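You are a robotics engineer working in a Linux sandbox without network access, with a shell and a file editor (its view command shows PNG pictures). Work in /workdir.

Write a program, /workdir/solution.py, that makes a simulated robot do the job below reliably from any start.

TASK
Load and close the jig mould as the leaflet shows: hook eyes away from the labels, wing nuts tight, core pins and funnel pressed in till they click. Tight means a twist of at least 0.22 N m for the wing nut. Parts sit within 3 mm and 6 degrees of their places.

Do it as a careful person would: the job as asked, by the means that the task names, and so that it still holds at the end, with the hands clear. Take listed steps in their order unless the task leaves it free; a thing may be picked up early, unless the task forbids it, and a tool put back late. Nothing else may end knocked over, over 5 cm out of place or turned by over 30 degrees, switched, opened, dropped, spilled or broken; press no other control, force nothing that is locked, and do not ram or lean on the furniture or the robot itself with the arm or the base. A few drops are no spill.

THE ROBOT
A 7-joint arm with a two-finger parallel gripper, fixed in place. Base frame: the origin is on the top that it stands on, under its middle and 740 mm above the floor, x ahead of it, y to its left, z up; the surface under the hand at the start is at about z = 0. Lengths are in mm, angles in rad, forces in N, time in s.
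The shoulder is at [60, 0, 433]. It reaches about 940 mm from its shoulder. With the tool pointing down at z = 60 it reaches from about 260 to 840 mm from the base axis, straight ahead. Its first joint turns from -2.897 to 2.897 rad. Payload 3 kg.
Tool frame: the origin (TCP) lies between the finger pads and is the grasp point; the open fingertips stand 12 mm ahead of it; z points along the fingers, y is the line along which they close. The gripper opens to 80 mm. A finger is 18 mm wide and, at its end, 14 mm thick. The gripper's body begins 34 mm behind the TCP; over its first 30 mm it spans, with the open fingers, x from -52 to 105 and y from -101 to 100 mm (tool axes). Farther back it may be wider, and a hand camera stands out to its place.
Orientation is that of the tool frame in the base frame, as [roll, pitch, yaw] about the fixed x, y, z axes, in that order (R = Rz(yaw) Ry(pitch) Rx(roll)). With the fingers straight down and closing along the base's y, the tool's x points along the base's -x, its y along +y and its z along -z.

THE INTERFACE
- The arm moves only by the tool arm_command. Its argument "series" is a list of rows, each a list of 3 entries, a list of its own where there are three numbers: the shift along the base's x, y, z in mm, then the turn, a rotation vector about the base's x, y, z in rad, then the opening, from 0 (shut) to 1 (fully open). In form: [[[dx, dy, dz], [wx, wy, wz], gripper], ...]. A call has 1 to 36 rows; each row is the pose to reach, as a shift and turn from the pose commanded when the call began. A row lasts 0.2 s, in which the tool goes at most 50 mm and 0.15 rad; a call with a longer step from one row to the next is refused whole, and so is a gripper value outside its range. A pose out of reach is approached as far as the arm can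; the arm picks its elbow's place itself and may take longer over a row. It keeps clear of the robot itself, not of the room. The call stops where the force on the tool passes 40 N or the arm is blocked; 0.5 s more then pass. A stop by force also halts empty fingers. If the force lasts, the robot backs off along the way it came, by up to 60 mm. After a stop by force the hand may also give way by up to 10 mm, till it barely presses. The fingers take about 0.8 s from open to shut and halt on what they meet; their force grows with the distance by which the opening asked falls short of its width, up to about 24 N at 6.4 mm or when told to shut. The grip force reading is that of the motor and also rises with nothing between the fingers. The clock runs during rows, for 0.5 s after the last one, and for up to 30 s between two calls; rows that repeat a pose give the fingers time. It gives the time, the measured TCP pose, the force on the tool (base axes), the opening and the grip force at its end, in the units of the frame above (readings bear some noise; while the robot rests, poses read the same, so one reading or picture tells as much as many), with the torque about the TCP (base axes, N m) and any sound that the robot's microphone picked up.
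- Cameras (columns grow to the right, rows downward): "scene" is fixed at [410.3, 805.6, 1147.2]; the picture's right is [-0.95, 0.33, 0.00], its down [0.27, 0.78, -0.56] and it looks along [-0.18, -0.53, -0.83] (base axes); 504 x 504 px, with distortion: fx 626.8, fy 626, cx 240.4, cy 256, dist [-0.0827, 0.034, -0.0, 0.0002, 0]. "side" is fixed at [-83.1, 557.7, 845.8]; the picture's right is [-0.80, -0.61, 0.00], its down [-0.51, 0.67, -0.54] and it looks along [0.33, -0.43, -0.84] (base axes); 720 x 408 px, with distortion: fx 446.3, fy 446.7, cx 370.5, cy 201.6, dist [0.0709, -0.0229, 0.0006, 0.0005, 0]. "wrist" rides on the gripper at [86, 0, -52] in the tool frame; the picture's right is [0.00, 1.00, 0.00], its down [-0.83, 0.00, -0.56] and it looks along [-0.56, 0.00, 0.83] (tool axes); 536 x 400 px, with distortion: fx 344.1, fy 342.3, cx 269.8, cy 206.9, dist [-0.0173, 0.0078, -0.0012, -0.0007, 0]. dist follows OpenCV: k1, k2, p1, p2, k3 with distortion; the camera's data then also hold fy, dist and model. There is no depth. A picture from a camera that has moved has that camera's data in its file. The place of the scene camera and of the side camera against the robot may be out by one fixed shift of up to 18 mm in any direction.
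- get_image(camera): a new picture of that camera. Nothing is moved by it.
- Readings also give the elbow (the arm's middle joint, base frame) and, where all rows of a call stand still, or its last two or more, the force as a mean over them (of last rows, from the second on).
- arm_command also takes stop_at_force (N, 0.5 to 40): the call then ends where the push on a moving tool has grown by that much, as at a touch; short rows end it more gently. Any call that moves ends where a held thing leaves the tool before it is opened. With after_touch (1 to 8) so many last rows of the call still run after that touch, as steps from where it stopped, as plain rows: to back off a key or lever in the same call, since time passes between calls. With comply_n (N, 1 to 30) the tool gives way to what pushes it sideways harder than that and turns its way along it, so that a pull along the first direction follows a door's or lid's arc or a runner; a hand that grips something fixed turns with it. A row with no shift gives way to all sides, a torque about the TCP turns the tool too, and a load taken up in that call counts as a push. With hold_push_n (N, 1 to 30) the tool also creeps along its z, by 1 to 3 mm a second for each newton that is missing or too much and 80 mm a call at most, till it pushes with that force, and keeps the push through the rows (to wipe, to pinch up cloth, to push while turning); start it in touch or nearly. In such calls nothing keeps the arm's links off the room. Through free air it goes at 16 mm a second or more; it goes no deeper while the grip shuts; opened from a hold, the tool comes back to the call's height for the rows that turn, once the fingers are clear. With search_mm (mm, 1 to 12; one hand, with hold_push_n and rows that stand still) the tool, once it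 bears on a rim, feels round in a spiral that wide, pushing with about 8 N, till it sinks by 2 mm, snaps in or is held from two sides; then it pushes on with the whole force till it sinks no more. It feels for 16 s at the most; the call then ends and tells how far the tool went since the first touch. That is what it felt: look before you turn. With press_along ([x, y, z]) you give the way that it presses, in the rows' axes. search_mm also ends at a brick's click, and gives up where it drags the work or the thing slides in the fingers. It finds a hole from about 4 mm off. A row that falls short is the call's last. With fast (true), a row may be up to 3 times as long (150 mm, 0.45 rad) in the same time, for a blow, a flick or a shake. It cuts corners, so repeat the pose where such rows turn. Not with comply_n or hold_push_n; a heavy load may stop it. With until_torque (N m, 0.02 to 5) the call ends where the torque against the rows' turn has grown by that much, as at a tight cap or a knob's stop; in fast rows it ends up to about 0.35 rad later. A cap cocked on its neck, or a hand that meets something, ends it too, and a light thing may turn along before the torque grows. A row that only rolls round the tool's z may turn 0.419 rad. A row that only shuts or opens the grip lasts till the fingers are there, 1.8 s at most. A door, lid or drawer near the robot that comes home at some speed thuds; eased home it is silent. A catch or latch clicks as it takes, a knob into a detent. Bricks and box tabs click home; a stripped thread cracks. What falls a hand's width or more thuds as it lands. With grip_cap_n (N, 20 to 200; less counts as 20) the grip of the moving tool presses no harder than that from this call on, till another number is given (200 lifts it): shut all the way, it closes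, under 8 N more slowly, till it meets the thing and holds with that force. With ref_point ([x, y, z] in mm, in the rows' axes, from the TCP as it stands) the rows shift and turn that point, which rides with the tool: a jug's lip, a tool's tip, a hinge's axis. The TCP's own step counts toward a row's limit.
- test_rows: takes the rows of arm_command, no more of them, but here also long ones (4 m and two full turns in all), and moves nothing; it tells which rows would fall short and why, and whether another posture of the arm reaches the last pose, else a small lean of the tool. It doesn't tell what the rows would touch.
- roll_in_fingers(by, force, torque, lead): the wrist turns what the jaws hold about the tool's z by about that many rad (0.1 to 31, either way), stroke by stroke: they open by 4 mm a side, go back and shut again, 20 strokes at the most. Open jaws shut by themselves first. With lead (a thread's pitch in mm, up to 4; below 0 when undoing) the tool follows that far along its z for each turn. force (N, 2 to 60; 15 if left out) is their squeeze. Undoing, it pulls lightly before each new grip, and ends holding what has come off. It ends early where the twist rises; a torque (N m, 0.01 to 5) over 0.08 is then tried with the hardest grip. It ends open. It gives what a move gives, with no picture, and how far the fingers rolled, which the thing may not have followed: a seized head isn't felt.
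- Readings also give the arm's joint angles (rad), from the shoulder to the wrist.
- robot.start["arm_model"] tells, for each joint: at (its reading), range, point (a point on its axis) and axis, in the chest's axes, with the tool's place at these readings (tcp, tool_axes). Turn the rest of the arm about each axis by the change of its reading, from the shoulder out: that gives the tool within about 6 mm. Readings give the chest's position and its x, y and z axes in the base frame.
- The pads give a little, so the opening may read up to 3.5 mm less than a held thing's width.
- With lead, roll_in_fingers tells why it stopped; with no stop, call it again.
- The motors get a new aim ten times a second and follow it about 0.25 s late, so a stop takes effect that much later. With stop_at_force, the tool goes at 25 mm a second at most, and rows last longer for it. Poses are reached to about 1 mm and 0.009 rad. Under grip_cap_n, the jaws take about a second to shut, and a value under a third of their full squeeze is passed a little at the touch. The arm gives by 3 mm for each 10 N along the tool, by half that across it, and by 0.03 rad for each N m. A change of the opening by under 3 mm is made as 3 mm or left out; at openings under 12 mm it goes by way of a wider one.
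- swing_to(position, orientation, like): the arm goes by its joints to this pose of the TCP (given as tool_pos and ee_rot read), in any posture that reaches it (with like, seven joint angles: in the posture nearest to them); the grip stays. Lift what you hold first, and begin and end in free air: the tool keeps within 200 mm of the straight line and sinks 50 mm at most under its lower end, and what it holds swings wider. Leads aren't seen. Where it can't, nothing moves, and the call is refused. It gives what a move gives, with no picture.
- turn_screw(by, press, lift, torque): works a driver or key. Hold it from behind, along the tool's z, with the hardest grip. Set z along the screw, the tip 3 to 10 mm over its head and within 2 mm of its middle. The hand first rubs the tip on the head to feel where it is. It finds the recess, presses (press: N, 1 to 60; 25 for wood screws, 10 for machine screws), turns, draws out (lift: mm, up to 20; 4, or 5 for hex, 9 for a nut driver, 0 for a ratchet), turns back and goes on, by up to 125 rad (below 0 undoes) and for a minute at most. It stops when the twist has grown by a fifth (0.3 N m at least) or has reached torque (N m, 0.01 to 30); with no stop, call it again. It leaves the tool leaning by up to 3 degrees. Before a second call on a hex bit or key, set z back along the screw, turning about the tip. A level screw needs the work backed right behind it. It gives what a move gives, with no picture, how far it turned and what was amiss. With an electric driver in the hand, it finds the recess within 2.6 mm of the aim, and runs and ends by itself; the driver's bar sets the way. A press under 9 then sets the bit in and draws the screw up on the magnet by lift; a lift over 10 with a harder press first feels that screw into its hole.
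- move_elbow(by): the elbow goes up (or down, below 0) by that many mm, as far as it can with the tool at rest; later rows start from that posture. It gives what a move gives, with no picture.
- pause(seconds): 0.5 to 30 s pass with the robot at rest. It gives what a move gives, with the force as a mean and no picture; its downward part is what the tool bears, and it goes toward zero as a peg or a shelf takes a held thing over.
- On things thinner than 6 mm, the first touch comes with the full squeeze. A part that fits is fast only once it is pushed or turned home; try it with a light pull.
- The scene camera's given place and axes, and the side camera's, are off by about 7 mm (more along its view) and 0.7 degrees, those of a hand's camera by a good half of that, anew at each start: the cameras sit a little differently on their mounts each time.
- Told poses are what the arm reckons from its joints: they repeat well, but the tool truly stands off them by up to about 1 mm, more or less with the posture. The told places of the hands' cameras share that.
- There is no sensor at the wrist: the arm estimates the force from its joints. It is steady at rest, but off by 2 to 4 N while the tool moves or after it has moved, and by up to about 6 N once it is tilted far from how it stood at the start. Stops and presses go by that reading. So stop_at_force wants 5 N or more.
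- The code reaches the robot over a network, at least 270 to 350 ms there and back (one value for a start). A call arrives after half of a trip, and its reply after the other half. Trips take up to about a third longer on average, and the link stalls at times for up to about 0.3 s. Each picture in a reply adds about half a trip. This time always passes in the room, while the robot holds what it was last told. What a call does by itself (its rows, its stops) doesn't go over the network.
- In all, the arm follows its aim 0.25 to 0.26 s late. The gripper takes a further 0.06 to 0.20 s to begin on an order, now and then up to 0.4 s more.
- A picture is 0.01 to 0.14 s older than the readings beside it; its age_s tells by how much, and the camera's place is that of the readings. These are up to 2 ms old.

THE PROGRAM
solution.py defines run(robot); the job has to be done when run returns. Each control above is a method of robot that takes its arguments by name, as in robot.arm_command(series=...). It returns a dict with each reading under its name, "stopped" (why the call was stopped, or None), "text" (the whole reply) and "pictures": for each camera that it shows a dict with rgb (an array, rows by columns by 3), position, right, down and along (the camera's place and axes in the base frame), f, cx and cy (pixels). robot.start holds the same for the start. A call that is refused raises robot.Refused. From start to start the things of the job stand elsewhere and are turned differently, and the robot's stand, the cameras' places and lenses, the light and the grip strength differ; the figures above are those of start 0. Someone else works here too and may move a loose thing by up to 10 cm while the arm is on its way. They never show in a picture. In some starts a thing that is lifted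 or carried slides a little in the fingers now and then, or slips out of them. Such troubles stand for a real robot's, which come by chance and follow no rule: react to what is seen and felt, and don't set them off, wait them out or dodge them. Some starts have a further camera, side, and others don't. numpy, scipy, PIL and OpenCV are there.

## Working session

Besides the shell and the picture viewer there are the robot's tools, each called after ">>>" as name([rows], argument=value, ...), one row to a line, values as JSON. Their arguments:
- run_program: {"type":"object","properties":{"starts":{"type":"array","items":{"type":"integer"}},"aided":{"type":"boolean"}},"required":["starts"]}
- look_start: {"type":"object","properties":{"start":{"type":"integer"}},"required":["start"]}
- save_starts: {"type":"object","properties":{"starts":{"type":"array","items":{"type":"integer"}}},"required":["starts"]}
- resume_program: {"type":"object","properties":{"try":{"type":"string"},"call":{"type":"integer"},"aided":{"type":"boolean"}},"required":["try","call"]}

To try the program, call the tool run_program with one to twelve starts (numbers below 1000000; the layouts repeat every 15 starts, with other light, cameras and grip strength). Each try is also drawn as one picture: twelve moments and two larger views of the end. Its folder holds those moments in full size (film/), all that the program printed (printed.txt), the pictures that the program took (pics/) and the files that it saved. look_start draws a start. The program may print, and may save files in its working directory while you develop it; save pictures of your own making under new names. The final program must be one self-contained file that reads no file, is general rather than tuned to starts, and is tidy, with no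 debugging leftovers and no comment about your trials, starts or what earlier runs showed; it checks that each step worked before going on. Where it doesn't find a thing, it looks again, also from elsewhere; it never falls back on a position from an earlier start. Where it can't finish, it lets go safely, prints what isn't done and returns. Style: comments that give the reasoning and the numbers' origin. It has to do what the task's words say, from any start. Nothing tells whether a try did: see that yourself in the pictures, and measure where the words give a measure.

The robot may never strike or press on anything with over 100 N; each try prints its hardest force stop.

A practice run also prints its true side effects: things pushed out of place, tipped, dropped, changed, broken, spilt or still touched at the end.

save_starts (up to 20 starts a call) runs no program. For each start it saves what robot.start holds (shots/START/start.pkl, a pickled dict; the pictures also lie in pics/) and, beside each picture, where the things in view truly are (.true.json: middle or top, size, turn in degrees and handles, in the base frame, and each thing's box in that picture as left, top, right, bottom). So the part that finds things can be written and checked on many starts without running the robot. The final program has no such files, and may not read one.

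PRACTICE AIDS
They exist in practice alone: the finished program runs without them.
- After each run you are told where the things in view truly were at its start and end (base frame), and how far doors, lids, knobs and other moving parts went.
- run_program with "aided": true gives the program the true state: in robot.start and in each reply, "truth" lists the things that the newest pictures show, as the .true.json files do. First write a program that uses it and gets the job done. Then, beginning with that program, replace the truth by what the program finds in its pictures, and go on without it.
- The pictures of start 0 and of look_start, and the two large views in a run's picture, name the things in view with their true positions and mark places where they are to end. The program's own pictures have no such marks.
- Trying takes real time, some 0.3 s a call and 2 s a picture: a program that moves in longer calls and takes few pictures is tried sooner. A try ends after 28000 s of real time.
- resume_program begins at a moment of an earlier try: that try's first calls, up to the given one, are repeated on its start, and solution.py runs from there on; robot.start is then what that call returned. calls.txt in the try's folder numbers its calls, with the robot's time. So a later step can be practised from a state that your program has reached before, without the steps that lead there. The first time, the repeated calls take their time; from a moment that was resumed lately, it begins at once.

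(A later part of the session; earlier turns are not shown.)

```bash
cd /workdir; cat src/c_vision.py src/d_arm.py
```

```text
# ----------------------------------------------------------------------------------------------
# Seeing
# ----------------------------------------------------------------------------------------------

def orientation_maps(image, weak):
    """Cosine and sine of twice the gradient's direction, faded out for gradients under `weak`."""
    gx, gy = (cv2.Sobel(image, cv2.CV_32F, *order, scale=0.125) for order in ((1, 0), (0, 1)))
    xx, yy, xy = (gx * gx).mean(2), (gy * gy).mean(2), (gx * gy).mean(2)
    return np.dstack([xx - yy, 2 * xy]) / (xx + yy + weak ** 2)[..., None]


def adjusted(place, change):
    """The pose shifted (mm) and turned (rad) along and about its own axes."""
    return place @ pose(*change[:3]) @ turn(change[3:])


# Tints as log(red / green) and log(blue / green) less those of the table's wood, and their spread.
TINTS = {"wood": (0.03, 0.0, 0.14), "grey": (-0.15, 0.27, 0.11), "steel": (-0.12, 0.21, 0.11), "red": (0.8, 0.22, 0.28),
         "blue": (-0.55, 0.85, 0.3), "yellow": (0.05, -0.48, 0.19), "green": (-0.63, -0.5, 0.28),
         "orange": (0.7, -0.25, 0.3)}


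def chroma(image):
    return image[..., ::2] - image[..., 1:2]


class View:
    """A picture of the wrist camera. `things` are the (shape, pose) that may hide something in it."""

    def __init__(self, picture, tool, opening, mount, wood, things=()):
        self.picture, self.tool, self.camera = picture, tool, tool @ mount
        self.opening, self.wood, self.things, self.maps = opening, wood, list(things), {}
        # On a log scale an edge is as strong in the shade as in the light.
        self.image = cv2.GaussianBlur(np.log(picture["rgb"].astype(np.float32) + 14), (0, 0), 0.7)
        self.size = np.array(self.image.shape[1::-1])

    def middle(self):
        """The spot on the table that the camera looks at."""
        return self.camera[:2, 3] - self.camera[:2, 2] * self.camera[2, 3] / self.camera[2, 2]

    def pixels(self, points):
        local = (points - self.camera[:3, 3]) @ self.camera[:3, :3]
        x, y = (local[..., :2] / np.maximum(local[..., 2:], 10)).T
        k1, k2, p1, p2, _ = self.picture["dist"]
        r = np.minimum(x * x + y * y, 2)
        scale = 1 + k1 * r + k2 * r * r
        u, v = x * scale + 2 * p1 * x * y + p2 * (r + 2 * x * x), y * scale + p1 * (r + 2 * y * y) + 2 * p2 * x * y
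        return np.array([self.picture["f"] * u + self.picture["cx"], self.picture["fy"] * v + self.picture["cy"]]).T

    def shows(self, points, but=None):
        """Which points are in the picture and not behind the fingers or a thing other than `but`."""
        pixels = self.pixels(points)
        shown = ((pixels > 3) & (pixels < self.size - 4)).all(1)
        blockers = [(shape, place, 0.3) for shape, place in self.things if place is not but]
        if but is not self.tool:
            blockers.append((fingers(self.opening), self.tool, 0.8))
        for shape, place, margin in blockers:
            back = inverse(place)
            shown &= ~shape.hides(apply(back, points), apply(back, self.camera[:3, 3]), margin)
        return shown

    def own_edges(self, shape, place):
        """The shape's edges that it does not hide itself."""
        eye = apply(inverse(place), self.camera[:3, 3])
        edges = shape.contours(eye)
        return edges[~shape.hides(edges[:, :3], eye, -0.45)]

    def visible_edges(self, shape, place, but=None):
        edges = self.own_edges(shape, place)
        return edges[self.shows(apply(place, edges[:, :3]), but)]

    def project(self, edges, places):
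        """Pixels and unit normals of edge samples, for one pose or many."""
        rotations = np.swapaxes(places[..., :3, :3], -1, -2)
        points = edges[:, :3] @ rotations + places[..., None, :3, 3]
        pixels = self.pixels(points)
        along = unit(self.pixels(points + 0.1 * edges[:, 3:] @ rotations) - pixels)
        return pixels, along[..., ::-1] * (-1, 1)

    def sample(self, image, pixels):
        return np.stack([map_coordinates(image[..., k], [pixels[..., 1], pixels[..., 0]], order=1, mode="nearest")
                         for k in range(image.shape[2])], -1)

    def colour(self, points):
        """The median colour at those of the points that can be seen, or None."""
        points = points[self.shows(points)]
        return np.median(self.sample(self.image, self.pixels(points)), 0) if len(points) else None

    def tinted(self, tint):
        """A map of how well each pixel has the tint, from 0 to 1; the fingers' pixels count as 0.4."""
        if tint not in self.maps:
            light = self.image.mean(2)
            if tint.startswith("not "):
                result = 1 - self.tinted(tint[4:])
            elif tint == "thin":  # darker than what lies on both sides of it
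                result = cv2.morphologyEx(light, cv2.MORPH_BLACKHAT, np.ones((11, 11))) / 0.3 - 0.2
            elif tint == "dark":
                result = (np.median(light) - light) / 0.4 - 0.6
            elif tint == "white":
                result = (light - cv2.medianBlur((40 * light).astype(np.uint8), 81) / 40) / 0.25
            else:
                *middle, spread = TINTS[tint]
                result = np.exp(-0.5 * np.square((chroma(self.image) - self.wood - middle) / spread).sum(2))
            result = np.clip(result, 0, 1).astype(np.float32)
            for block in fingers(self.opening).blocks:
                corners = apply(self.tool, list(itertools.product(*block.reshape(3, 2))))
                cv2.fillConvexPoly(result, cv2.convexHull(self.pixels(corners).astype(np.int32)), 0.4)
            result[[0, -1]], result[:, [0, -1]] = 0.4, 0.4  # so does all that is outside the picture
            self.maps[tint] = result
        return self.maps[tint]

    def likeness(self, patch, spots):
        """For each (x, y, z, yaw), the share of the patch's points that have its tint."""
        tint, (x, y, z) = patch[0], patch[1].T
        c, s = np.cos(spots[:, 3:]), np.sin(spots[:, 3:])
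        points = spots[:, None, :3] + np.stack([c * x - s * y, s * x + c * y, 0 * c + z], 2)
        pixels = np.clip(self.pixels(points).round().astype(int), 0, self.size - 1)
        return self.tinted(tint)[pixels[..., 1], pixels[..., 0]].mean(1)

    def search(self, kind, height, middle, reach, heading=None, most=6):
        """Things of a kind that stand at that height within reach of the middle, as (score, pose)."""
        steps = np.arange(-(reach // kind.step), reach // kind.step + 1) * kind.step
        x, y = (grid.ravel() for grid in np.meshgrid(steps, steps))
        pivot = apply(pose(*middle[:2], height, heading or 0.0), kind.pivot)
        spots = np.c_[pivot[0] + x, pivot[1] + y, 0 * x + height, 0 * x][np.hypot(x, y) <= reach]
        pixels = self.pixels(spots[:, :3] + (0, 0, kind.rings[0][1][0, 2]))
        spots = spots[((pixels > 0) & (pixels < self.size)).all(1)]
        yaw_step = min(0.2, 1.2 * kind.step / kind.radius)
        if not kind.period:
            yaws = np.zeros(1)
        elif heading is None:
            yaws = np.arange(0, kind.period, yaw_step)
        else:
            yaws = heading + np.arange(-0.4, 0.41, yaw_step)
        scores, patches = np.ones(len(spots)), kind.rings + kind.patches
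        for number, (tint, points) in enumerate(patches):
            if number == len(kind.rings):
                spots, scores = np.repeat(spots, len(yaws), 0), np.repeat(scores, len(yaws))
                spots[:, 3] = np.resize(yaws, len(spots))
            share = self.likeness((tint, points - kind.pivot), spots)
            spots, scores = spots[share > 0.42], (scores * share ** (1 / len(patches)))[share > 0.42]
        found = []
        while len(spots) and len(found) < most:
            best = spots[np.argmax(scores)]
            close = np.linalg.norm(spots[:, :2] - best[:2], axis=1) < max(6, 3 * kind.step)
            if kind.period:
                close &= np.abs(wrapped((spots[:, 3] - best[3]) * 2 * PI / kind.period)) < 1
            order = np.argsort(-scores[close])[:300]
            places = np.array([pose(*spot) @ pose(*-kind.pivot) for spot in spots[close][order]])
            edges = self.visible_edges(kind.shape, places[0])
            if len(edges) >= 6:
                place = places[np.argmax(scores[close][order] + self.agreement(edges, places, 1.5))]
                place, support = self.fit(kind.shape, place, [5, 5, 0, 0, 0, 0.1 * bool(kind.period)])
                shown = len(self.visible_edges(kind.shape, place)) / len(self.own_edges(kind.shape, place))
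                found.append((scores.max() * support * shown ** 0.5, place))
            spots, scores = spots[~close], scores[~close]
        return sorted(found, key=lambda sighting: -sighting[0])

    def agreement(self, edges, places, blur):
        """For each pose, how well the picture's edges agree with the given ones: from -1 to 1."""
        if blur not in self.maps:
            self.maps[blur] = cv2.GaussianBlur(orientation_maps(self.image, 0.025), (0, 0), blur)
        pixels, normals = self.project(edges, np.asarray(places))
        c, s = self.sample(self.maps[blur], pixels).T
        nx, ny = normals.T
        inside = ((pixels > 0) & (pixels < self.size - 1)).all(-1).T
        return ((c * (nx * nx - ny * ny) + s * 2 * nx * ny) * inside).mean(0)

    def match(self, edges, place, reach):
        """For each sample the picture's edge within reach px across it: pixels, normals and weights."""
        pixels, normals = self.project(edges, place)
        offsets = np.arange(-reach - 1, reach + 1.01, 0.5)
        strip = pixels[:, None, None] + offsets[:, None] * normals[:, None, None]
        strip = strip + np.array([-1.2, 0, 1.2])[:, None, None] * (normals[:, ::-1] * (1, -1))[:, None, None]
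        # Edges are put half way up in the picture's own scale; the log would pull them to the dark side.
        profile = np.exp(self.sample(self.image, strip)).mean(1)
        slope = np.linalg.norm(profile[:, 2:] - profile[:, :-2], axis=2) / profile.mean((1, 2))[:, None] / 3 ** 0.5
        before, here, after, offsets = slope[:, :-2], slope[:, 1:-1], slope[:, 2:], offsets[2:-2]
        peaks = here * ((here >= before) & (here >= after))
        best = np.arange(len(edges)), np.argmax(peaks * np.exp(-0.5 * (offsets / reach) ** 2), 1)
        bend = np.minimum(before[best] - 2 * here[best] + after[best], -1e-6)
        offset = offsets[best[1]] + np.clip(0.25 * (before[best] - after[best]) / bend, -0.25, 0.25)
        return pixels + offset[:, None] * normals, normals, peaks[best] ** 2 / (peaks[best] ** 2 + 0.03 ** 2)

    def fit(self, shape, place, doubt, reaches=(4, 2.5, 1.5, 1.5), but=None):
        """The pose that fits the picture's edges best, and the share of them that it explains.

        `doubt` tells by how much the given pose may be off along and about its own axes.
        """
        change, support = fit_edges([(self, shape, lambda change: adjusted(place, change), but)], doubt, reaches)
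        return adjusted(place, change), support[0]


def fit_edges(sights, doubt, reaches):
    """The changes, each about as large as its doubt, that lay shapes' edges on those of pictures.

    A sight is (view, shape, the shape's pose as a function of the changes, the thing that it is).
    Also gives the share of each sight's edges that is explained.
    """
    doubt = np.maximum(doubt, 1e-6)
    change, support = np.zeros(len(doubt)), np.zeros(len(sights))
    trials = np.vstack([change, np.diag(0.01 * doubt)])
    for reach in reaches:
        matches = {}
        for k, (view, shape, placing, but) in enumerate(sights):
            edges = view.visible_edges(shape, placing(change), but)
            if len(edges) >= 6:
                matches[k] = edges, *view.match(edges, placing(change), reach)
        support[:] = 0
        for _ in range(3):
            # In units of the doubt the prior has the weight 1, like an edge that is good to 1 px.
            normal, pull = np.eye(len(doubt)), change / doubt
            for k, (edges, targets, normals, weights) in matches.items():
                view, _, placing, _ = sights[k]
                pixels = view.project(edges, np.array([placing(change + trial) for trial in trials]))[0]
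                misses = ((pixels - targets) * normals).sum(2)
                slopes, trust = (misses[1:] - misses[0]) / 0.01, weights / (1 + (misses[0] / (reach / 3)) ** 2)
                normal, pull = normal + slopes * trust @ slopes.T, pull + slopes * trust @ misses[0]
                support[k] = np.mean(weights * (np.abs(misses[0]) < 1.0))
            change = change - doubt * np.linalg.solve(normal, pull)
    return change, support


def calibrate(views, mount, landmarks=()):
    """The camera's true pose on the hand, from the fingers and from (shape, pose) seen in many views.

    The told pose may be out by some 4 mm, more along the view, and by 0.007 rad. The fingers fix the
    shift; things further off, seen from several sides, fix the turn.
    """
    def seen(view, change):
        return view.camera @ inverse(view.tool @ adjusted(mount, change))

    def darkness(view, mounts, outs, zs):
        ys = [side * (view.opening / 2 + out) for side in (-1, 1) for out in outs]
        points = np.array([(8.75, y, z, 1) for y in ys for z in zs]) @ (view.camera @ inverse(mounts)).transpose(0, 2, 1)
        return -view.sample(view.image, view.pixels(points[..., :3])).mean((1, 2))

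    if not landmarks:  # a first guess: the pads are dark up to their white bands and down to their tips
        shifts = itertools.product(np.arange(-9, 9.1), np.arange(-9, 9.1), range(-14, 15, 2))
        mounts = np.array([mount @ pose(*shift) for shift in shifts])
        mount = mounts[np.argmax(sum(darkness(view, mounts, [8.4], (-3, 1, 5)) - darkness(view, mounts, [10.4], (-3, 1, 5))
                                     + darkness(view, mounts, (3, 7), [8]) - darkness(view, mounts, (3, 7), [10.6])
                                     for view in views))]
    sights = []
    for view in views:
        view.camera = view.tool @ mount
        sights.append((view, fingers(view.opening), lambda c, v=view: seen(v, c[:6]) @ v.tool, view.tool))
        sights += [(view, shape, lambda c, v=view, k=6 + 3 * k, p=place: seen(v, c[:6]) @ p @ pose(c[k], c[k + 1], 0, c[k + 2]),
                    None) for k, (shape, place) in enumerate(landmarks)]
    change, support = fit_edges(sights, [3, 3, 3, 0.005, 0.005, 0.005] + [3, 3, 0.01] * len(landmarks), (6, 4, 3, 2, 1.5, 1.5))
    if support.max() < 0.5:
        raise Trouble("the fingers are not seen well enough to calibrate the camera")
    for view in views:
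        view.camera, view.maps = view.tool @ adjusted(mount, change[:6]), {}
    return adjusted(mount, change[:6])


# ----------------------------------------------------------------------------------------------
# The arm
# ----------------------------------------------------------------------------------------------

class Chain:
    """The arm's joints. The controller follows a path with the least joint motion, and so does this."""

    def __init__(self, start):
        model, chest = start["arm_model"], np.array(start["chest position"])
        self.zero = np.array(model["at"])
        self.low, self.high = np.array(model["range"]).T
        self.points, self.axes = np.array(model["point"]) + chest, unit(model["axis"])
        self.tcp, self.tool = np.array(model["tcp"]) + chest, np.array(model["tool_axes"]).T

    def forward(self, joints):
        """For each posture: the tool's place and axes, the Jacobian (m, rad) and the joints' places."""
        rotation, shift = np.tile(np.eye(3), (len(joints), 1, 1)), np.zeros((len(joints), 3))
        points, axes = [], []
        for point, axis, angle in zip(self.points, self.axes, (joints - self.zero).T):
            points.append(rotation @ point + shift)
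            axes.append(rotation @ axis)
            rotation = rotation @ Rotation.from_rotvec(angle[:, None] * axis).as_matrix()
            shift = points[-1] - rotation @ point
        tcp, points, axes = rotation @ self.tcp + shift, np.stack(points, 1), np.stack(axes, 1)
        jacobian = np.concatenate([np.cross(axes, tcp[:, None] - points) / 1000, axes], 2).transpose(0, 2, 1)
        return tcp, rotation @ self.tool, jacobian, points

    def follow(self, joints, path):
        """The postures at the path's end and the worst strain on the way, for each first posture."""
        joints = np.atleast_2d(joints).astype(float)
        worst = np.zeros(len(joints))
        for place in path:
            for _ in range(3):
                tcp, rotation, jacobian, points = self.forward(joints)
                spin = Rotation.from_matrix(place[:3, :3] @ rotation.transpose(0, 2, 1)).as_rotvec()
                error = np.c_[(place[:3, 3] - tcp) / 1000, spin]
                across = jacobian.transpose(0, 2, 1)
                joints = joints + (across @ np.linalg.solve(jacobian @ across + 1e-4 * np.eye(6), error[..., None]))[..., 0]
            worst = np.maximum(worst, self.strain(joints, points) + 9 * (np.abs(error).max(1) > 0.015))
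        return joints, worst

    def strain(self, joints, points):
        """0 for an easy posture, 1 and more with a joint at its end or the elbow swung down low."""
        room = np.minimum(joints - self.low, self.high - joints) - 0.03
        wanted = np.array([0.4, 0.3, 0.4, 0.15, 0.3, 0.2, 0.4])
        return np.maximum((1 - room / wanted).clip(0).max(1) ** 2, (620 - points[:, 3, 2]).clip(0) ** 2 / 220 ** 2)

    def alternatives(self, joints, place):
        """Two chains of postures, one each way, that leave the tool where it is."""
        postures = np.array([joints, joints], float)
        way = np.array([[1.0], [-1.0]]) * np.linalg.svd(self.forward(postures[:1])[2])[2][0, -1]
        chains, alive = ([], []), [True, True]
        for _ in range(40):
            free = np.linalg.svd(self.forward(postures)[2])[2][:, -1]
            way = free * np.sign((free * way).sum(1, keepdims=True))
            postures, strain = self.follow(postures + 0.15 * way, [place])
            for side in (0, 1):
                alive[side] = alive[side] and strain[side] < 1
                if alive[side]:
                    chains[side].append(postures[side])
        return chains


class Arm:
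    """Moves the tool. Every move counts from where the tool is measured to be."""

    def __init__(self, robot):
        self.robot, self.chain, self.reading = robot, Chain(robot.start), robot.start
        self.opening = min(80.0, self.width)
        self.error = np.zeros(3)  # of the told place, up to 1 mm; the latest picture's data tell it

    @property
    def place(self):
        result = pose(*self.reading["tool_pos"] + self.error)
        result[:3, :3] = Rotation.from_euler("xyz", self.reading["ee_rot"]).as_matrix()
        return result

    @property
    def height(self):
        return self.place[2, 3]

    @property
    def width(self):
        return self.reading["width"]

    @property
    def joints(self):
        return np.array(self.reading["joint angles"])

    def rows(self, poses):
        rows, start, last = [], self.place, np.zeros(3)
        for place in poses:
            spin = turn_between(start, place)
            last = min((spin, spin - 2 * PI * unit(spin)), key=lambda v: np.linalg.norm(v - last))
            shift = place[:3, 3] - start[:3, 3]
            shift = np.round(shift) if place is poses[-1] else shift  # the arm moves in whole millimetres
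            rows.append([shift.tolist(), last.tolist(), self.opening / 80])
        return rows

    def command(self, poses, **options):
        """One call with a row for each pose. Tells whether it was stopped."""
        self.reading = self.robot.arm_command(series=self.rows(poses), **options)
        return bool(self.reading["stopped"])

    def reaches(self, path):
        """Ask the robot whether it can follow the path from where it stands."""
        poses = between(self.place, path, 45)
        stride = len(poses) // 36 + 1
        reply = self.robot.test_rows(series=self.rows(poses[::-stride][::-1]))
        return "would fall short" not in reply["text"]

    def go(self, *path, step=40):
        """Move through free air, step mm in each row of 0.2 s."""
        poses = between(self.place, path, step)
        for first in range(0, len(poses), 22):  # 22 rows stay under half a turn
            part = poses[first:first + 22]
            stopped = self.command(part)
            if not stopped and distance(self.place, part[-1]) > 2:  # the arm had been sprung by a push
                stopped = self.command(between(self.place, part[-1:], step)[:22])
            if stopped or distance(self.place, part[-1]) > 4:
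                raise Trouble("the arm did not get there: " + (self.reading["stopped"] or "out of reach"))

    def rise(self, z, step=20):
        if self.height < z - 1:
            self.go(at_height(self.place, z), step=step)

    def trim(self, goal):
        """Correct the pose, unless it is within half of the arm's steps of 1 mm and 0.0087 rad."""
        spin = np.round(0.95 * turn_between(self.place, goal) / 0.0087) * 0.0087
        if not spin.any() and np.abs(goal - self.place)[:3, 3].max() < 0.56:
            return False
        trimmed = turn(spin) @ self.place
        trimmed[:3, 3] = goal[:3, 3]
        self.go(trimmed, step=10)
        return True

    def feel(self, goal, step=1.6, force=6):
        """Go straight to the goal unless something is touched, and tell whether it was.

        A touch on something rigid peaks at about 14 N for each mm of the row's length.
        """
        poses = between(self.place, [goal], step)
        return any(self.command(poses[first:first + 36], stop_at_force=force) for first in range(0, len(poses), 36))

    def lower(self, z, step=1.6, force=6):
        return self.feel(at_height(self.place, z), step, force)

    def press(self, force, rows, **options):
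        """Push downwards with that force for so many rows. Tells whether something clicked."""
        self.command([self.place] * rows, hold_push_n=force, press_along=[0, 0, -1], **options)
        return any(sound in self.reading["text"].partition("heard")[2] for sound in ("snap", "click"))

    def grip(self, opening):
        self.opening = float(np.clip(opening, 0, 80))
        self.command([self.place])
        return self.width

    def swing(self, postures):
        """Go through other postures at the same tool pose, in steps that keep the tool within 5 mm."""
        position, angles = list(self.reading["tool_pos"]), list(self.reading["ee_rot"])
        for posture in postures[::-5][::-1]:
            try:
                self.reading = self.robot.swing_to(position=position, orientation=angles, like=posture.tolist())
            except self.robot.Refused:
                return

    def routes(self, start, joints, goal, then, clear):
        """Ways from start to goal after which the poses `then` are in reach, the easiest first.

        Each is (cost, first leg, change of posture, second leg, last posture). Close to its column the
        arm must hold its wrist outwards, far away inwards; about 350 mm out the forearm is upright and
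        either is possible, so the posture is changed there.
        """
        here, there = to_polar(start), to_polar(goal)
        rest = between(goal, then, 40)
        found = []
        for way in (0, 1):
            change = wrapped(there[3] - here[3])
            there[3] = here[3] + change - way * 2 * PI * np.sign(change)
            effort = 0.05 * abs(there[3] - here[3])
            direct = arc(here, there)
            if clear(direct):
                end, strain = self.chain.follow(joints, direct + rest)
                found.append((strain[0] + effort, strain[0], direct, [], [], end[0]))
                if found[-1][0] < 0.3:
                    break
            for radius in (350, 270):
                middle = np.r_[radius, (here + there)[1:4] / 2, 0, 0]
                first, second = arc(here, middle), arc(middle, there)
                halfway, first_strain = self.chain.follow(joints, first)
                if first_strain[0] >= 1 or not clear(first + second):
                    continue
                chains = self.chain.alternatives(halfway[0], first[-1])
                swings = [[]] + [chain[:k + 1] for chain in chains for k in range(1, len(chain), 2)]
                ends, strains = self.chain.follow([(swing or halfway)[-1] for swing in swings], second + rest)
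                for swing, end, strain in zip(swings, ends, np.maximum(strains, first_strain[0])):
                    found.append((strain + effort + 0.15 + 0.01 * len(swing), strain, first, swing, second, end))
        # The last joint's range is lopsided: with the fifth wound the other way, little of it is left.
        found.sort(key=lambda route: route[0] + 0.2 * max(0, route[-1][4] - 0.5))
        return [route[:1] + route[2:] for route in found if route[1] < 1]

    def travel(self, goal, then, clear, step=40):
        """Take the easiest route that the robot itself finds in reach."""
        for _ in range(2):
            for _, first, swing, second, _ in self.routes(self.place, self.joints, goal, then, clear)[:6]:
                if self.reaches(first + ([] if swing else second + list(then))):
                    self.go(*first, step=step)
                    self.swing(swing)
                    if swing and not self.reaches(second + list(then)):
                        break
                    return self.go(*second, step=step)
            else:
                break
        raise NoWay("no way to that pose")
```

```bash
cd /workdir; cat src/e_bench.py src/f_hands.py
```

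```text
# ----------------------------------------------------------------------------------------------
# What stands where
# ----------------------------------------------------------------------------------------------

# The wrist camera's told pose on the hand: it looks 0.597 rad away from the fingers' direction.
TOLD_MOUNT = pose(86.2, 0, -51.9) @ turn([0, -0.597, 0]) @ pose(yaw=PI / 2)
# The hand behind the fingers: its body in two steps, the box on its back, the camera and the wrist.
HAND = boxes((-22, 22, -101, 101, -60, -34), (-32, 32, -101, 101, -100, -50), (-52, -28, -17, 17, -78, -44),
             (22, 105, -16, 16, -66, -34), (-46, 46, -46, 46, -220, -100))
# The robot's own plate, which hangs over the table, and its column.
STAND = boxes((-200, 149, -130, 220, 75, 100), (-10, 130, -70, 70, 100, 430))
CARRY = 115  # at this height every load passes over the studs and nuts, and the arm still reaches its own foot


def finger_boxes(opening):
    return np.vstack([boxes((-9, 9, *sorted((side * opening / 2, side * (opening / 2 + out))), z0, z1))
                      for side in (-1, 1) for out, z0, z1 in ((14.5, -6, 12), (20, -16, -6), (27, -34, -16))])


class Thing:
    """Something on the table. Once it is in the mould, `seat` is its pose in the mould's frame."""

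    def __init__(self, name, shape, place):
        self.name, self.shape, self.place, self.seat = name, shape, place, None


class Bench:
    """The things on the table as the camera has found them, and what the hand holds."""

    def __init__(self, robot, arm):
        self.robot, self.arm, self.mount, self.wood = robot, arm, TOLD_MOUNT, None
        self.things, self.views, self.mould, self.held, self.in_hand = [], [], None, None, None
        self.strangers = np.zeros((0, 4, 3))  # boxes round whatever else stands near

    def look(self, without=None):
        picture = self.robot.get_image(camera="wrist")["pictures"]["wrist"]
        camera = pose(*picture["position"])
        camera[:3, :3] = Rotation.from_matrix(np.array([picture[axis] for axis in ("right", "down", "along")]).T).as_matrix()
        tool = camera @ inverse(TOLD_MOUNT)
        self.arm.error = tool[:3, 3] - self.arm.reading["tool_pos"]
        if self.held:
            self.held.place = tool @ self.in_hand
        return View(picture, tool, self.arm.width, self.mount, self.wood,
                    [(thing.shape, thing.place) for thing in self.things if thing is not without])

    def loose(self, name):
        return [thing for thing in self.things if thing.name == name and thing.seat is None]

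    def seated(self, name=None):
        return [thing for thing in self.things if thing.seat is not None and name in (None, thing.name)]

    # --- room for the hand

    def obstacles(self, *but):
        return np.vstack([STAND] + [moved(thing.place, thing.shape.boxes) for thing in self.things
                                    if thing is not self.held and thing not in but])

    def clear(self, path):
        """Whether the hand and its load pass everything that is known by 2 mm or more."""
        solids = [HAND, finger_boxes(self.arm.width)] + ([moved(self.in_hand, self.held.shape.boxes)] if self.held else [])
        solids, obstacles = np.vstack(solids), self.obstacles()
        return all(gap(moved(place, solids), obstacles) > 2 for place in between(path[0], path, 25))

    def travel(self, goal, then=()):
        self.arm.travel(goal, then, self.clear, 30 if self.held else 40)

    # --- looking round

    def look_down_at(self, x, y):
        """A picture of that spot from 330 mm, above the leaflets; None if the arm cannot get there.

        The camera looks straight down, except far out, where the arm's reach ends.
        """
        radius, azimuth = to_polar(pose(x, y))[:2]
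        for lean in np.clip((820 - radius) / 300, 0, 1) * np.array([0.597, 0.3, 0]):
            camera = hand(0, 0, 330, 0, lean) @ TOLD_MOUNT
            ahead = camera[0, 3] - camera[2, 3] * camera[0, 2] / camera[2, 2]
            try:
                self.climb()
                self.travel(from_polar([max(radius, 315) - ahead, azimuth, 330, azimuth, 0, lean]))
                return self.look()
            except NoWay:
                continue
        return None

    def climb(self):
        """Come up to the height of the survey, away from the column and from the leaflet."""
        if self.arm.height < 200:
            azimuth = to_polar(self.arm.place)[1]
            for aside in (0, 0.4, -0.4, 0.8, -0.8):
                goal = from_polar([350, azimuth + aside, CARRY, azimuth + aside, 0, 0])
                if self.clear([goal, at_height(goal, 330)]):
                    self.travel(goal, [at_height(goal, 330)])
                    break
        self.arm.rise(330, 40)

    def descend(self):
        """Come down to the carrying height where there is room."""
        azimuth = to_polar(self.mould.place)[1]
        for aside in (0, 0.4, -0.4, 0.8, -0.8):
            goal = from_polar([350, azimuth + aside, CARRY, azimuth + aside, 0, 0])
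            if self.clear([at_height(goal, 330), goal]) and gap(moved(goal, HAND), self.strangers) > 30:
                self.travel(at_height(goal, 300), [goal])
                return self.arm.go(goal)
        raise Trouble("no room to bring the hand down")

    def views_of(self, spots):
        """Pictures of the spots, taken in one sweep round the robot from its nearer end."""
        spots = sorted(spots, key=lambda spot: to_polar(pose(*spot))[1])
        ends = [abs(to_polar(pose(*spot))[1] - to_polar(self.arm.place)[1]) for spot in (spots[0], spots[-1])]
        views = [self.look_down_at(*spot) for spot in (spots if ends[0] <= ends[1] else spots[::-1])]
        return [view for view in views if view]

    def sightings(self, kind, views, heights=None):
        """The poses at which the views show a kind of thing that is not yet known, the surest first."""
        found = []
        for view, height in itertools.product(views, heights or [kind.height]):
            eye = view.camera[:3, 3]
            for score, place in view.search(kind, height, view.middle(), 380):
                top = apply(place, kind.rings[0][1].mean(0))
                behind = (eye + (top - eye) * (eye[2] + 2) / (eye[2] - top[2]))[None]
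                if not any(thing.shape.hides(apply(inverse(thing.place), behind), apply(inverse(thing.place), eye), 2)[0]
                           for thing in self.things if thing.place[2, 3] + thing.shape.top > height + 3):
                    found.append((score, place))
        # What stands at the height that was assumed is seen at the same place from elsewhere.
        ranked = [(score + 0.3 * max([other for other, there in found if there is not place and distance(there, place) < 4],
                                     default=0), place) for score, place in found if score > 0.48]
        places = []
        for _, place in sorted(ranked, key=lambda sighting: -sighting[0]):
            if all(distance(place, other) > 18 for other in places):
                places.append(place)
        return places

    def enter(self, wanted, views):
        """Add the things that the views show, up to the wanted numbers. Tells whether all are known."""
        for name, count in wanted.items():
            missing = count - len(self.loose(name))
            if missing > 0:
                self.things += [Thing(name, KINDS[name].shape, place) for place in self.sightings(KINDS[name], views)[:missing]]
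        return all(len(self.loose(name)) == count for name, count in wanted.items())

    def find_mould(self):
        """Look round the robot till the mould's base is seen, and calibrate the camera on the way."""
        views = []
        for radius, degrees in ((320, (-90, -55, -20, 15, 50)), (580, range(-100, 61, 27)), (380, (-160, -125, 85, 120, 155))):
            views += self.views_of([AXIS + radius * np.array([np.cos(a), np.sin(a)]) for a in np.radians(degrees)])
            # Most of what is seen is the table's top; all tints are judged against its colour.
            self.wood = np.median([chroma(view.image[::4, ::4]) for view in views], (0, 1, 2))
            for view in views:
                view.wood = self.wood
            self.mount = calibrate(views, TOLD_MOUNT)
            if self.enter({"mould base": 1}, views):
                self.mould = self.things[0]
                return views
        raise Trouble("the mould's base was not found")

    def survey(self, wanted):
        """Find the wanted loose things anew: round the mould first, then further out, then by the robot."""
        first = self.mould is None
        views = self.find_mould() if first else []
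        self.things = [thing for thing in self.things if thing.name not in (*wanted, "rack") or thing.seat is not None]
        rounds = [[(-290, -60), (-290, 120), (0, 190), (280, 100), (280, -60)],
                  [(-430, -150), (-450, 50), (-330, 270), (-130, 60), (130, 60), (330, 270), (450, 50), (430, -170)]]
        for spots in rounds:
            views += self.views_of(apply(self.mould.place, [(*spot, 0) for spot in spots])[:, :2])
            if first and spots is rounds[0]:
                self.mount = calibrate(views, self.mount, [(BASE, self.mould.place)])
                self.enter({"leaflet": 1}, views)
            if self.enter(wanted, views):
                break
        self.views = views
        self.enter_rack(views)
        self.enter_strangers(views)
        self.descend()

    def enter_rack(self, views):
        """The hooks' rack lies under any hook that waits, in one of four ways."""
        places = [at_height(hook.place @ pose(-x), 0) for hook in self.loose("hook")[:1] for x in POCKETS]
        fits = [(support * len(view.visible_edges(RACK, place)), place) for view in views for guess in places
                for place, support in [view.fit(RACK, guess, [3, 3, 0, 0, 0, 0.03])]]
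        if fits:
            self.things.append(Thing("rack", RACK, max(fits, key=lambda fit: fit[0])[1]))

    def enter_strangers(self, views):
        """Put boxes round the spots near the parts through which no view sees the table's wood."""
        parts = np.array([thing.place[:2, 3] for thing in self.things if thing.name != "leaflet"])
        spots = dots(*(np.arange(low - 200, high + 200, 15) for low, high in zip(parts.min(0), parts.max(0))), 0)
        spots = spots[np.linalg.norm(spots[:, None, :2] - parts, axis=2).min(1) < 200]
        for middle, *edges in self.obstacles():
            flat = np.array([edge * (1, 1, 0) for edge in edges if np.hypot(*edge[:2]) > 1])
            along = np.abs((spots - middle) @ unit(flat).T) - np.linalg.norm(flat, axis=1)
            spots = spots[along.max(1) > 45]
        heights = np.zeros(len(spots))
        standing = np.ones(len(spots), bool)
        for z in (10, 50, 90, 130):
            shown, free = np.zeros(len(spots), bool), np.zeros(len(spots), bool)
            for view in views:
                shows = view.shows(spots + (0, 0, z))
                shown |= shows
                free |= shows & (view.likeness(("wood", ring(4, z)), np.c_[spots, heights * 0]) > 0.3)
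            standing &= ~free & (shown | (z > 10))
            heights[standing] = z + 30
        self.strangers = boxes(*[(x - 8, x + 8, y - 8, y + 8, 0, top) for (x, y, _), top in zip(spots, heights) if top])

    # --- measuring from close by

    def measure(self, thing, reach=12):
        """Measure a loose thing anew. Tells whether it is still within reach of where it was."""
        kind, view = KINDS[thing.name], self.look(without=thing)
        found = view.search(kind, thing.place[2, 3], thing.place[:2, 3], reach, yaw_of(thing.place), most=3)
        if not found or found[0][0] < 0.3:
            return False
        place = found[0][1]
        thing.place = place if kind.period else spun(place, yaw_of(thing.place) - yaw_of(place))
        return True

    def measure_mould(self, view):
        """Fit the base together with all that is seated in it, and give the share of edges explained."""
        start = self.mould.place
        members = [(self.mould, np.eye(4))] + [(thing, thing.seat) for thing in self.seated()
                                               if thing.name == "cover" or thing.shape is INSERT]
        sights = [(view, thing.shape, lambda change, seat=seat: adjusted(start, change) @ seat, thing.place)
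                  for thing, seat in members]
        change, support = fit_edges(sights, [3, 3, 0.6, 0.003, 0.003, 0.02], (7, 5, 3, 2, 1.5, 1.5))
        counts = [len(view.visible_edges(shape, placing(change), but)) for _, shape, placing, but in sights]
        support = np.dot(support, counts) / max(sum(counts), 1)
        if support > 0.4:
            place = adjusted(start, change)
            self.mould.place = pose(*place[:3, 3], yaw_of(place))
            for thing in self.seated():
                thing.place = self.mould.place @ thing.seat
        return support

    def measure_held(self, view):
        """Find the load's pose in the hand, and give the share of its edges that is explained.

        It is taken to be where it was, unless a slide or a turn between the pads fits clearly better.
        """
        thing = self.held

        def fitted(start, doubt):
            sight = view, thing.shape, lambda change: adjusted(view.tool, change) @ start, thing.place
            change, support = fit_edges([sight], doubt, (4, 2.5, 1.5, 1.5))
            return support[0], adjusted(np.eye(4), change) @ start

        support, in_hand = fitted(self.in_hand, [0.6, 0.3, 0.4, 0.008, 0.012, 0.008])
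        slides = np.array([pose(x, 0, z) @ turn([0, pitch, 0]) @ self.in_hand for x in np.arange(-16, 16.1)
                           for z in np.arange(-5, 14.1) for pitch in np.arange(-0.42, 0.43, 0.07)])
        edges = view.visible_edges(thing.shape, thing.place, thing.place)
        scores = view.agreement(edges[::len(edges) // 90 + 1], view.tool @ slides, 1.5)
        for slide in slides[np.argsort(-scores)[:40:8]]:
            other_support, other = fitted(slide, [1.5, 0.3, 1.5, 0.01, 0.05, 0.01])
            if other_support > support + 0.07:
                support, in_hand = other_support - 0.07, other
        self.in_hand, thing.place = in_hand, view.tool @ in_hand
        return support


# ----------------------------------------------------------------------------------------------
# Picking up and bringing to the mould
# ----------------------------------------------------------------------------------------------

class Grip:
    """The hand's pose on a part, the opening to come with, and the width that a good hold reads."""

    def __init__(self, place, opening, width, cost=0.0):
        self.place, self.opening, self.width, self.cost = place, opening, width, cost

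    def way(self, thing):
        """The hand's poses on its way to the thing: at the carrying height, 40 mm off, and there."""
        there = thing.place @ self.place
        near = there @ pose(z=-40)
        return at_height(near, CARRY), near, there


def all_round(z, opening, width):
    return [Grip(hand(0, 0, z, yaw), opening, width) for yaw in np.arange(0, 2 * PI, PI / 8)]


ACROSS = (-PI / 2, PI / 2)  # the fingers close along the part's x
# The fingertips reach 12 mm past the TCP; these heights leave them 2 mm or more above what lies beneath.
GRIPS = {
    INSERT: [Grip(hand(0, y, 23.5, yaw, lean), 48, 31.5, cost + 1.5 * abs(lean)) for yaw in ACROSS
             for y, cost in ((-14, 0), (-26, 0.15), (25, 0.15), (32, 0.4)) for lean in (0, -0.2, 0.2, -0.4)]
    + [Grip(hand(0, 0, 23.5, yaw, lean), 80, 71.5, 0.8 + 1.5 * abs(lean)) for yaw in (0, PI) for lean in (0, -0.2, -0.4)],
    HOOK: [Grip(hand(-9, 6.5, 10.2, yaw), 16, 1.2) for yaw in ACROSS],  # by its shank, over the rack's channel
    DOWEL: all_round(37, 30, 11.2),
    COVER: [Grip(hand(0, BOSS_Y, 25, yaw), 56, 31.7) for yaw in ACROSS],
    WASHER: all_round(14.5, 40, 20.6),
    NUT: [Grip(hand(0, 0, 14.5, yaw), 34, 15.2) for yaw in (0, PI)]
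    + [Grip(hand(0, 0, 14.5, yaw), 54, 37.2, 0.6) for yaw in ACROSS],
    PIN: all_round(14, 28, 12.8),
    FUNNEL: all_round(17, 46, 29.6),
}
ANY_TURN = (DOWEL, WASHER, NUT, PIN, FUNNEL)  # these may go to their seats turned in any way


def awkwardness(place):
    """The wrist is at ease with the camera towards the robot, but near the column with it outwards."""
    radius, azimuth, _, yaw = to_polar(place)[:4]
    return 0.12 * abs(wrapped(yaw - azimuth - PI * (radius < 300)))


class Hands:
    """Chooses grips, picks parts up and brings them over their seats."""

    def __init__(self, arm, bench):
        self.arm, self.bench, self.known_reach = arm, bench, {}

    def in_reach(self, place):
        """Whether the arm's model finds a way down to the pose."""
        key = tuple(np.round(to_polar(place) / (15, 0.06, 15, 0.1, 0.1, 0.1)))
        if key not in self.known_reach:
            self.known_reach[key] = bool(self.arm.routes(self.arm.place, self.arm.joints, at_height(place, CARRY),
                                                         [place], lambda path: True))
        return self.known_reach[key]

    def crowding(self, thing, grip):
        """A cost for how closely the hand would pass other things on its way to the grip."""
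        solids = np.vstack([HAND, finger_boxes(grip.opening)])
        solids = np.vstack([moved(place, solids) for place in between(grip.way(thing)[0], grip.way(thing)[1:], 20)])
        room = gap(solids, self.bench.obstacles(thing))
        if room < 2.5 or gap(moved(thing.place @ grip.place, HAND), boxes((-2e3, 2e3, -2e3, 2e3, -50, 0))) < 5:
            return np.inf
        return 0.03 * max(0, 12 - room) + 0.06 * max(0, 20 - gap(solids, self.bench.strangers))

    def seat_options(self, shape, seat, grip):
        """The seat, turned in the ways that are open to the part in this grip, the easiest first."""
        seats = [seat]
        if shape in ANY_TURN:
            seats = [spun(seat, yaw + aside - yaw_of(seat @ grip)) for yaw in ACROSS for aside in (0, -0.5, 0.5)]
        options = []
        for option in seats:
            there = self.bench.mould.place @ option @ grip
            solids = np.vstack([moved(shifted(there, z=up), HAND) for up in (0, 25, 50)])
            if gap(solids, self.bench.obstacles()) > 3:
                options.append((awkwardness(there) + 0.3 * abs(np.cos(yaw_of(option @ grip))), option, there))
        return sorted(options, key=lambda option: option[0])

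    def plans(self, things, seat=None):
        """The (thing, grip) that can be picked up and, if a seat is given, put there: the best first."""
        plans = []
        for thing in things:
            for grip in GRIPS[thing.shape]:
                cost = grip.cost + awkwardness(thing.place @ grip.place) + self.crowding(thing, grip)
                if cost < np.inf:
                    options = [(0, None, None)] if seat is None else self.seat_options(thing.shape, seat, grip.place)
                    plans += [(cost + options[0][0], thing, grip, options)] if options else []
        for _, thing, grip, options in sorted(plans, key=lambda plan: plan[0]):
            if any(there is None or self.in_reach(there) for _, _, there in options):
                yield thing, grip

    def come_over(self, plans):
        """Go above the first of the plans that the arm can follow; None if there is none."""
        self.arm.rise(CARRY)
        for thing, grip in itertools.islice(plans, 10):
            high, near, there = grip.way(thing)
            try:
                self.bench.travel(high, [near, there])
                return thing, grip
            except NoWay:
                continue
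        return None

    def pick(self, thing, grip):
        """From above the thing: look twice, since it may have been moved, and take it."""
        arm, bench = self.arm, self.bench
        arm.grip(grip.opening)
        for _ in range(2):
            if not bench.measure(thing) or self.crowding(thing, grip) == np.inf:
                raise Lost(f"the {thing.name} is not where it was")
            _, near, there = grip.way(thing)
            if arm.height > near[2, 3] + 10:
                arm.go(at_height(near, arm.height), near, step=25)
        arm.trim(near)
        if arm.feel(shifted(arm.place, *(there - near)[:2, 3], there[2, 3] - arm.height), step=4, force=7):
            arm.go(near, step=15)
            raise Lost(f"the fingers touched something on their way to the {thing.name}")
        width = arm.grip(0)
        if abs(width - grip.width) > 2:
            arm.grip(grip.opening)
            arm.go(near, step=15)
            raise Lost(f"the fingers did not close on the {thing.name}")
        # The pads centre and square the part across themselves; along them it stays as it lay.
        x, _, z = (inverse(arm.place) @ there)[:3, 3]
        bench.held, bench.in_hand, self.grip, self.held_width = thing, pose(x, 0, z) @ inverse(grip.place), grip, width

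    def lift(self):
        self.arm.rise(self.arm.height + 15, step=5)  # pins and dowels are drawn out of holes
        self.arm.rise(CARRY)

    def check_hold(self, view):
        thing = self.bench.held
        if self.arm.width < self.grip.width - 3 or self.bench.measure_held(view) < 0.3:
            raise Lost(f"the {thing.name} is no longer in the fingers as it was")

    def bring(self, seat, hover):
        """Hold the load `hover` mm over its seat, as measured in pictures that show both."""
        arm, bench = self.arm, self.bench
        for _, seat, there in self.seat_options(bench.held.shape, seat, inverse(bench.in_hand)):
            try:
                bench.travel(at_height(there, CARRY), [there])
                break
            except NoWay:
                continue
        else:
            raise NoWay(f"no way to the seat of the {bench.held.name}")
        self.align(seat, hover)
        return seat

    def align(self, seat, hover):
        arm, bench = self.arm, self.bench
        for look in range(4):
            view = bench.look()
            self.check_hold(view)
            if bench.measure_mould(view) < 0.4 and bench.held.shape is not COVER:
                raise Lost("the mould is not where it was")
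            goal = shifted(bench.mould.place @ seat, z=hover) @ inverse(bench.in_hand)
            if gap(moved(shifted(goal, z=-hover), HAND), bench.obstacles()) < 1:
                raise Trouble(f"the {bench.held.name} has turned in the fingers")
            if arm.height > goal[2, 3] + 8:
                arm.go(at_height(goal, arm.height), shifted(goal, z=3), step=20)
                arm.trim(goal)
            elif not arm.trim(goal) and look:
                return

    def above(self, seat):
        """How far the load still is above its seat."""
        return (self.arm.place @ self.bench.in_hand - self.bench.mould.place @ seat)[2, 3]

    def let_go(self, seat, more):
        """Open by so much more than the part's width and leave it in the mould."""
        thing, self.bench.held = self.bench.held, None
        thing.seat, thing.place = seat, self.bench.mould.place @ seat
        self.arm.grip(self.grip.width + more)
        self.arm.rise(self.arm.height + 25, step=12)
```

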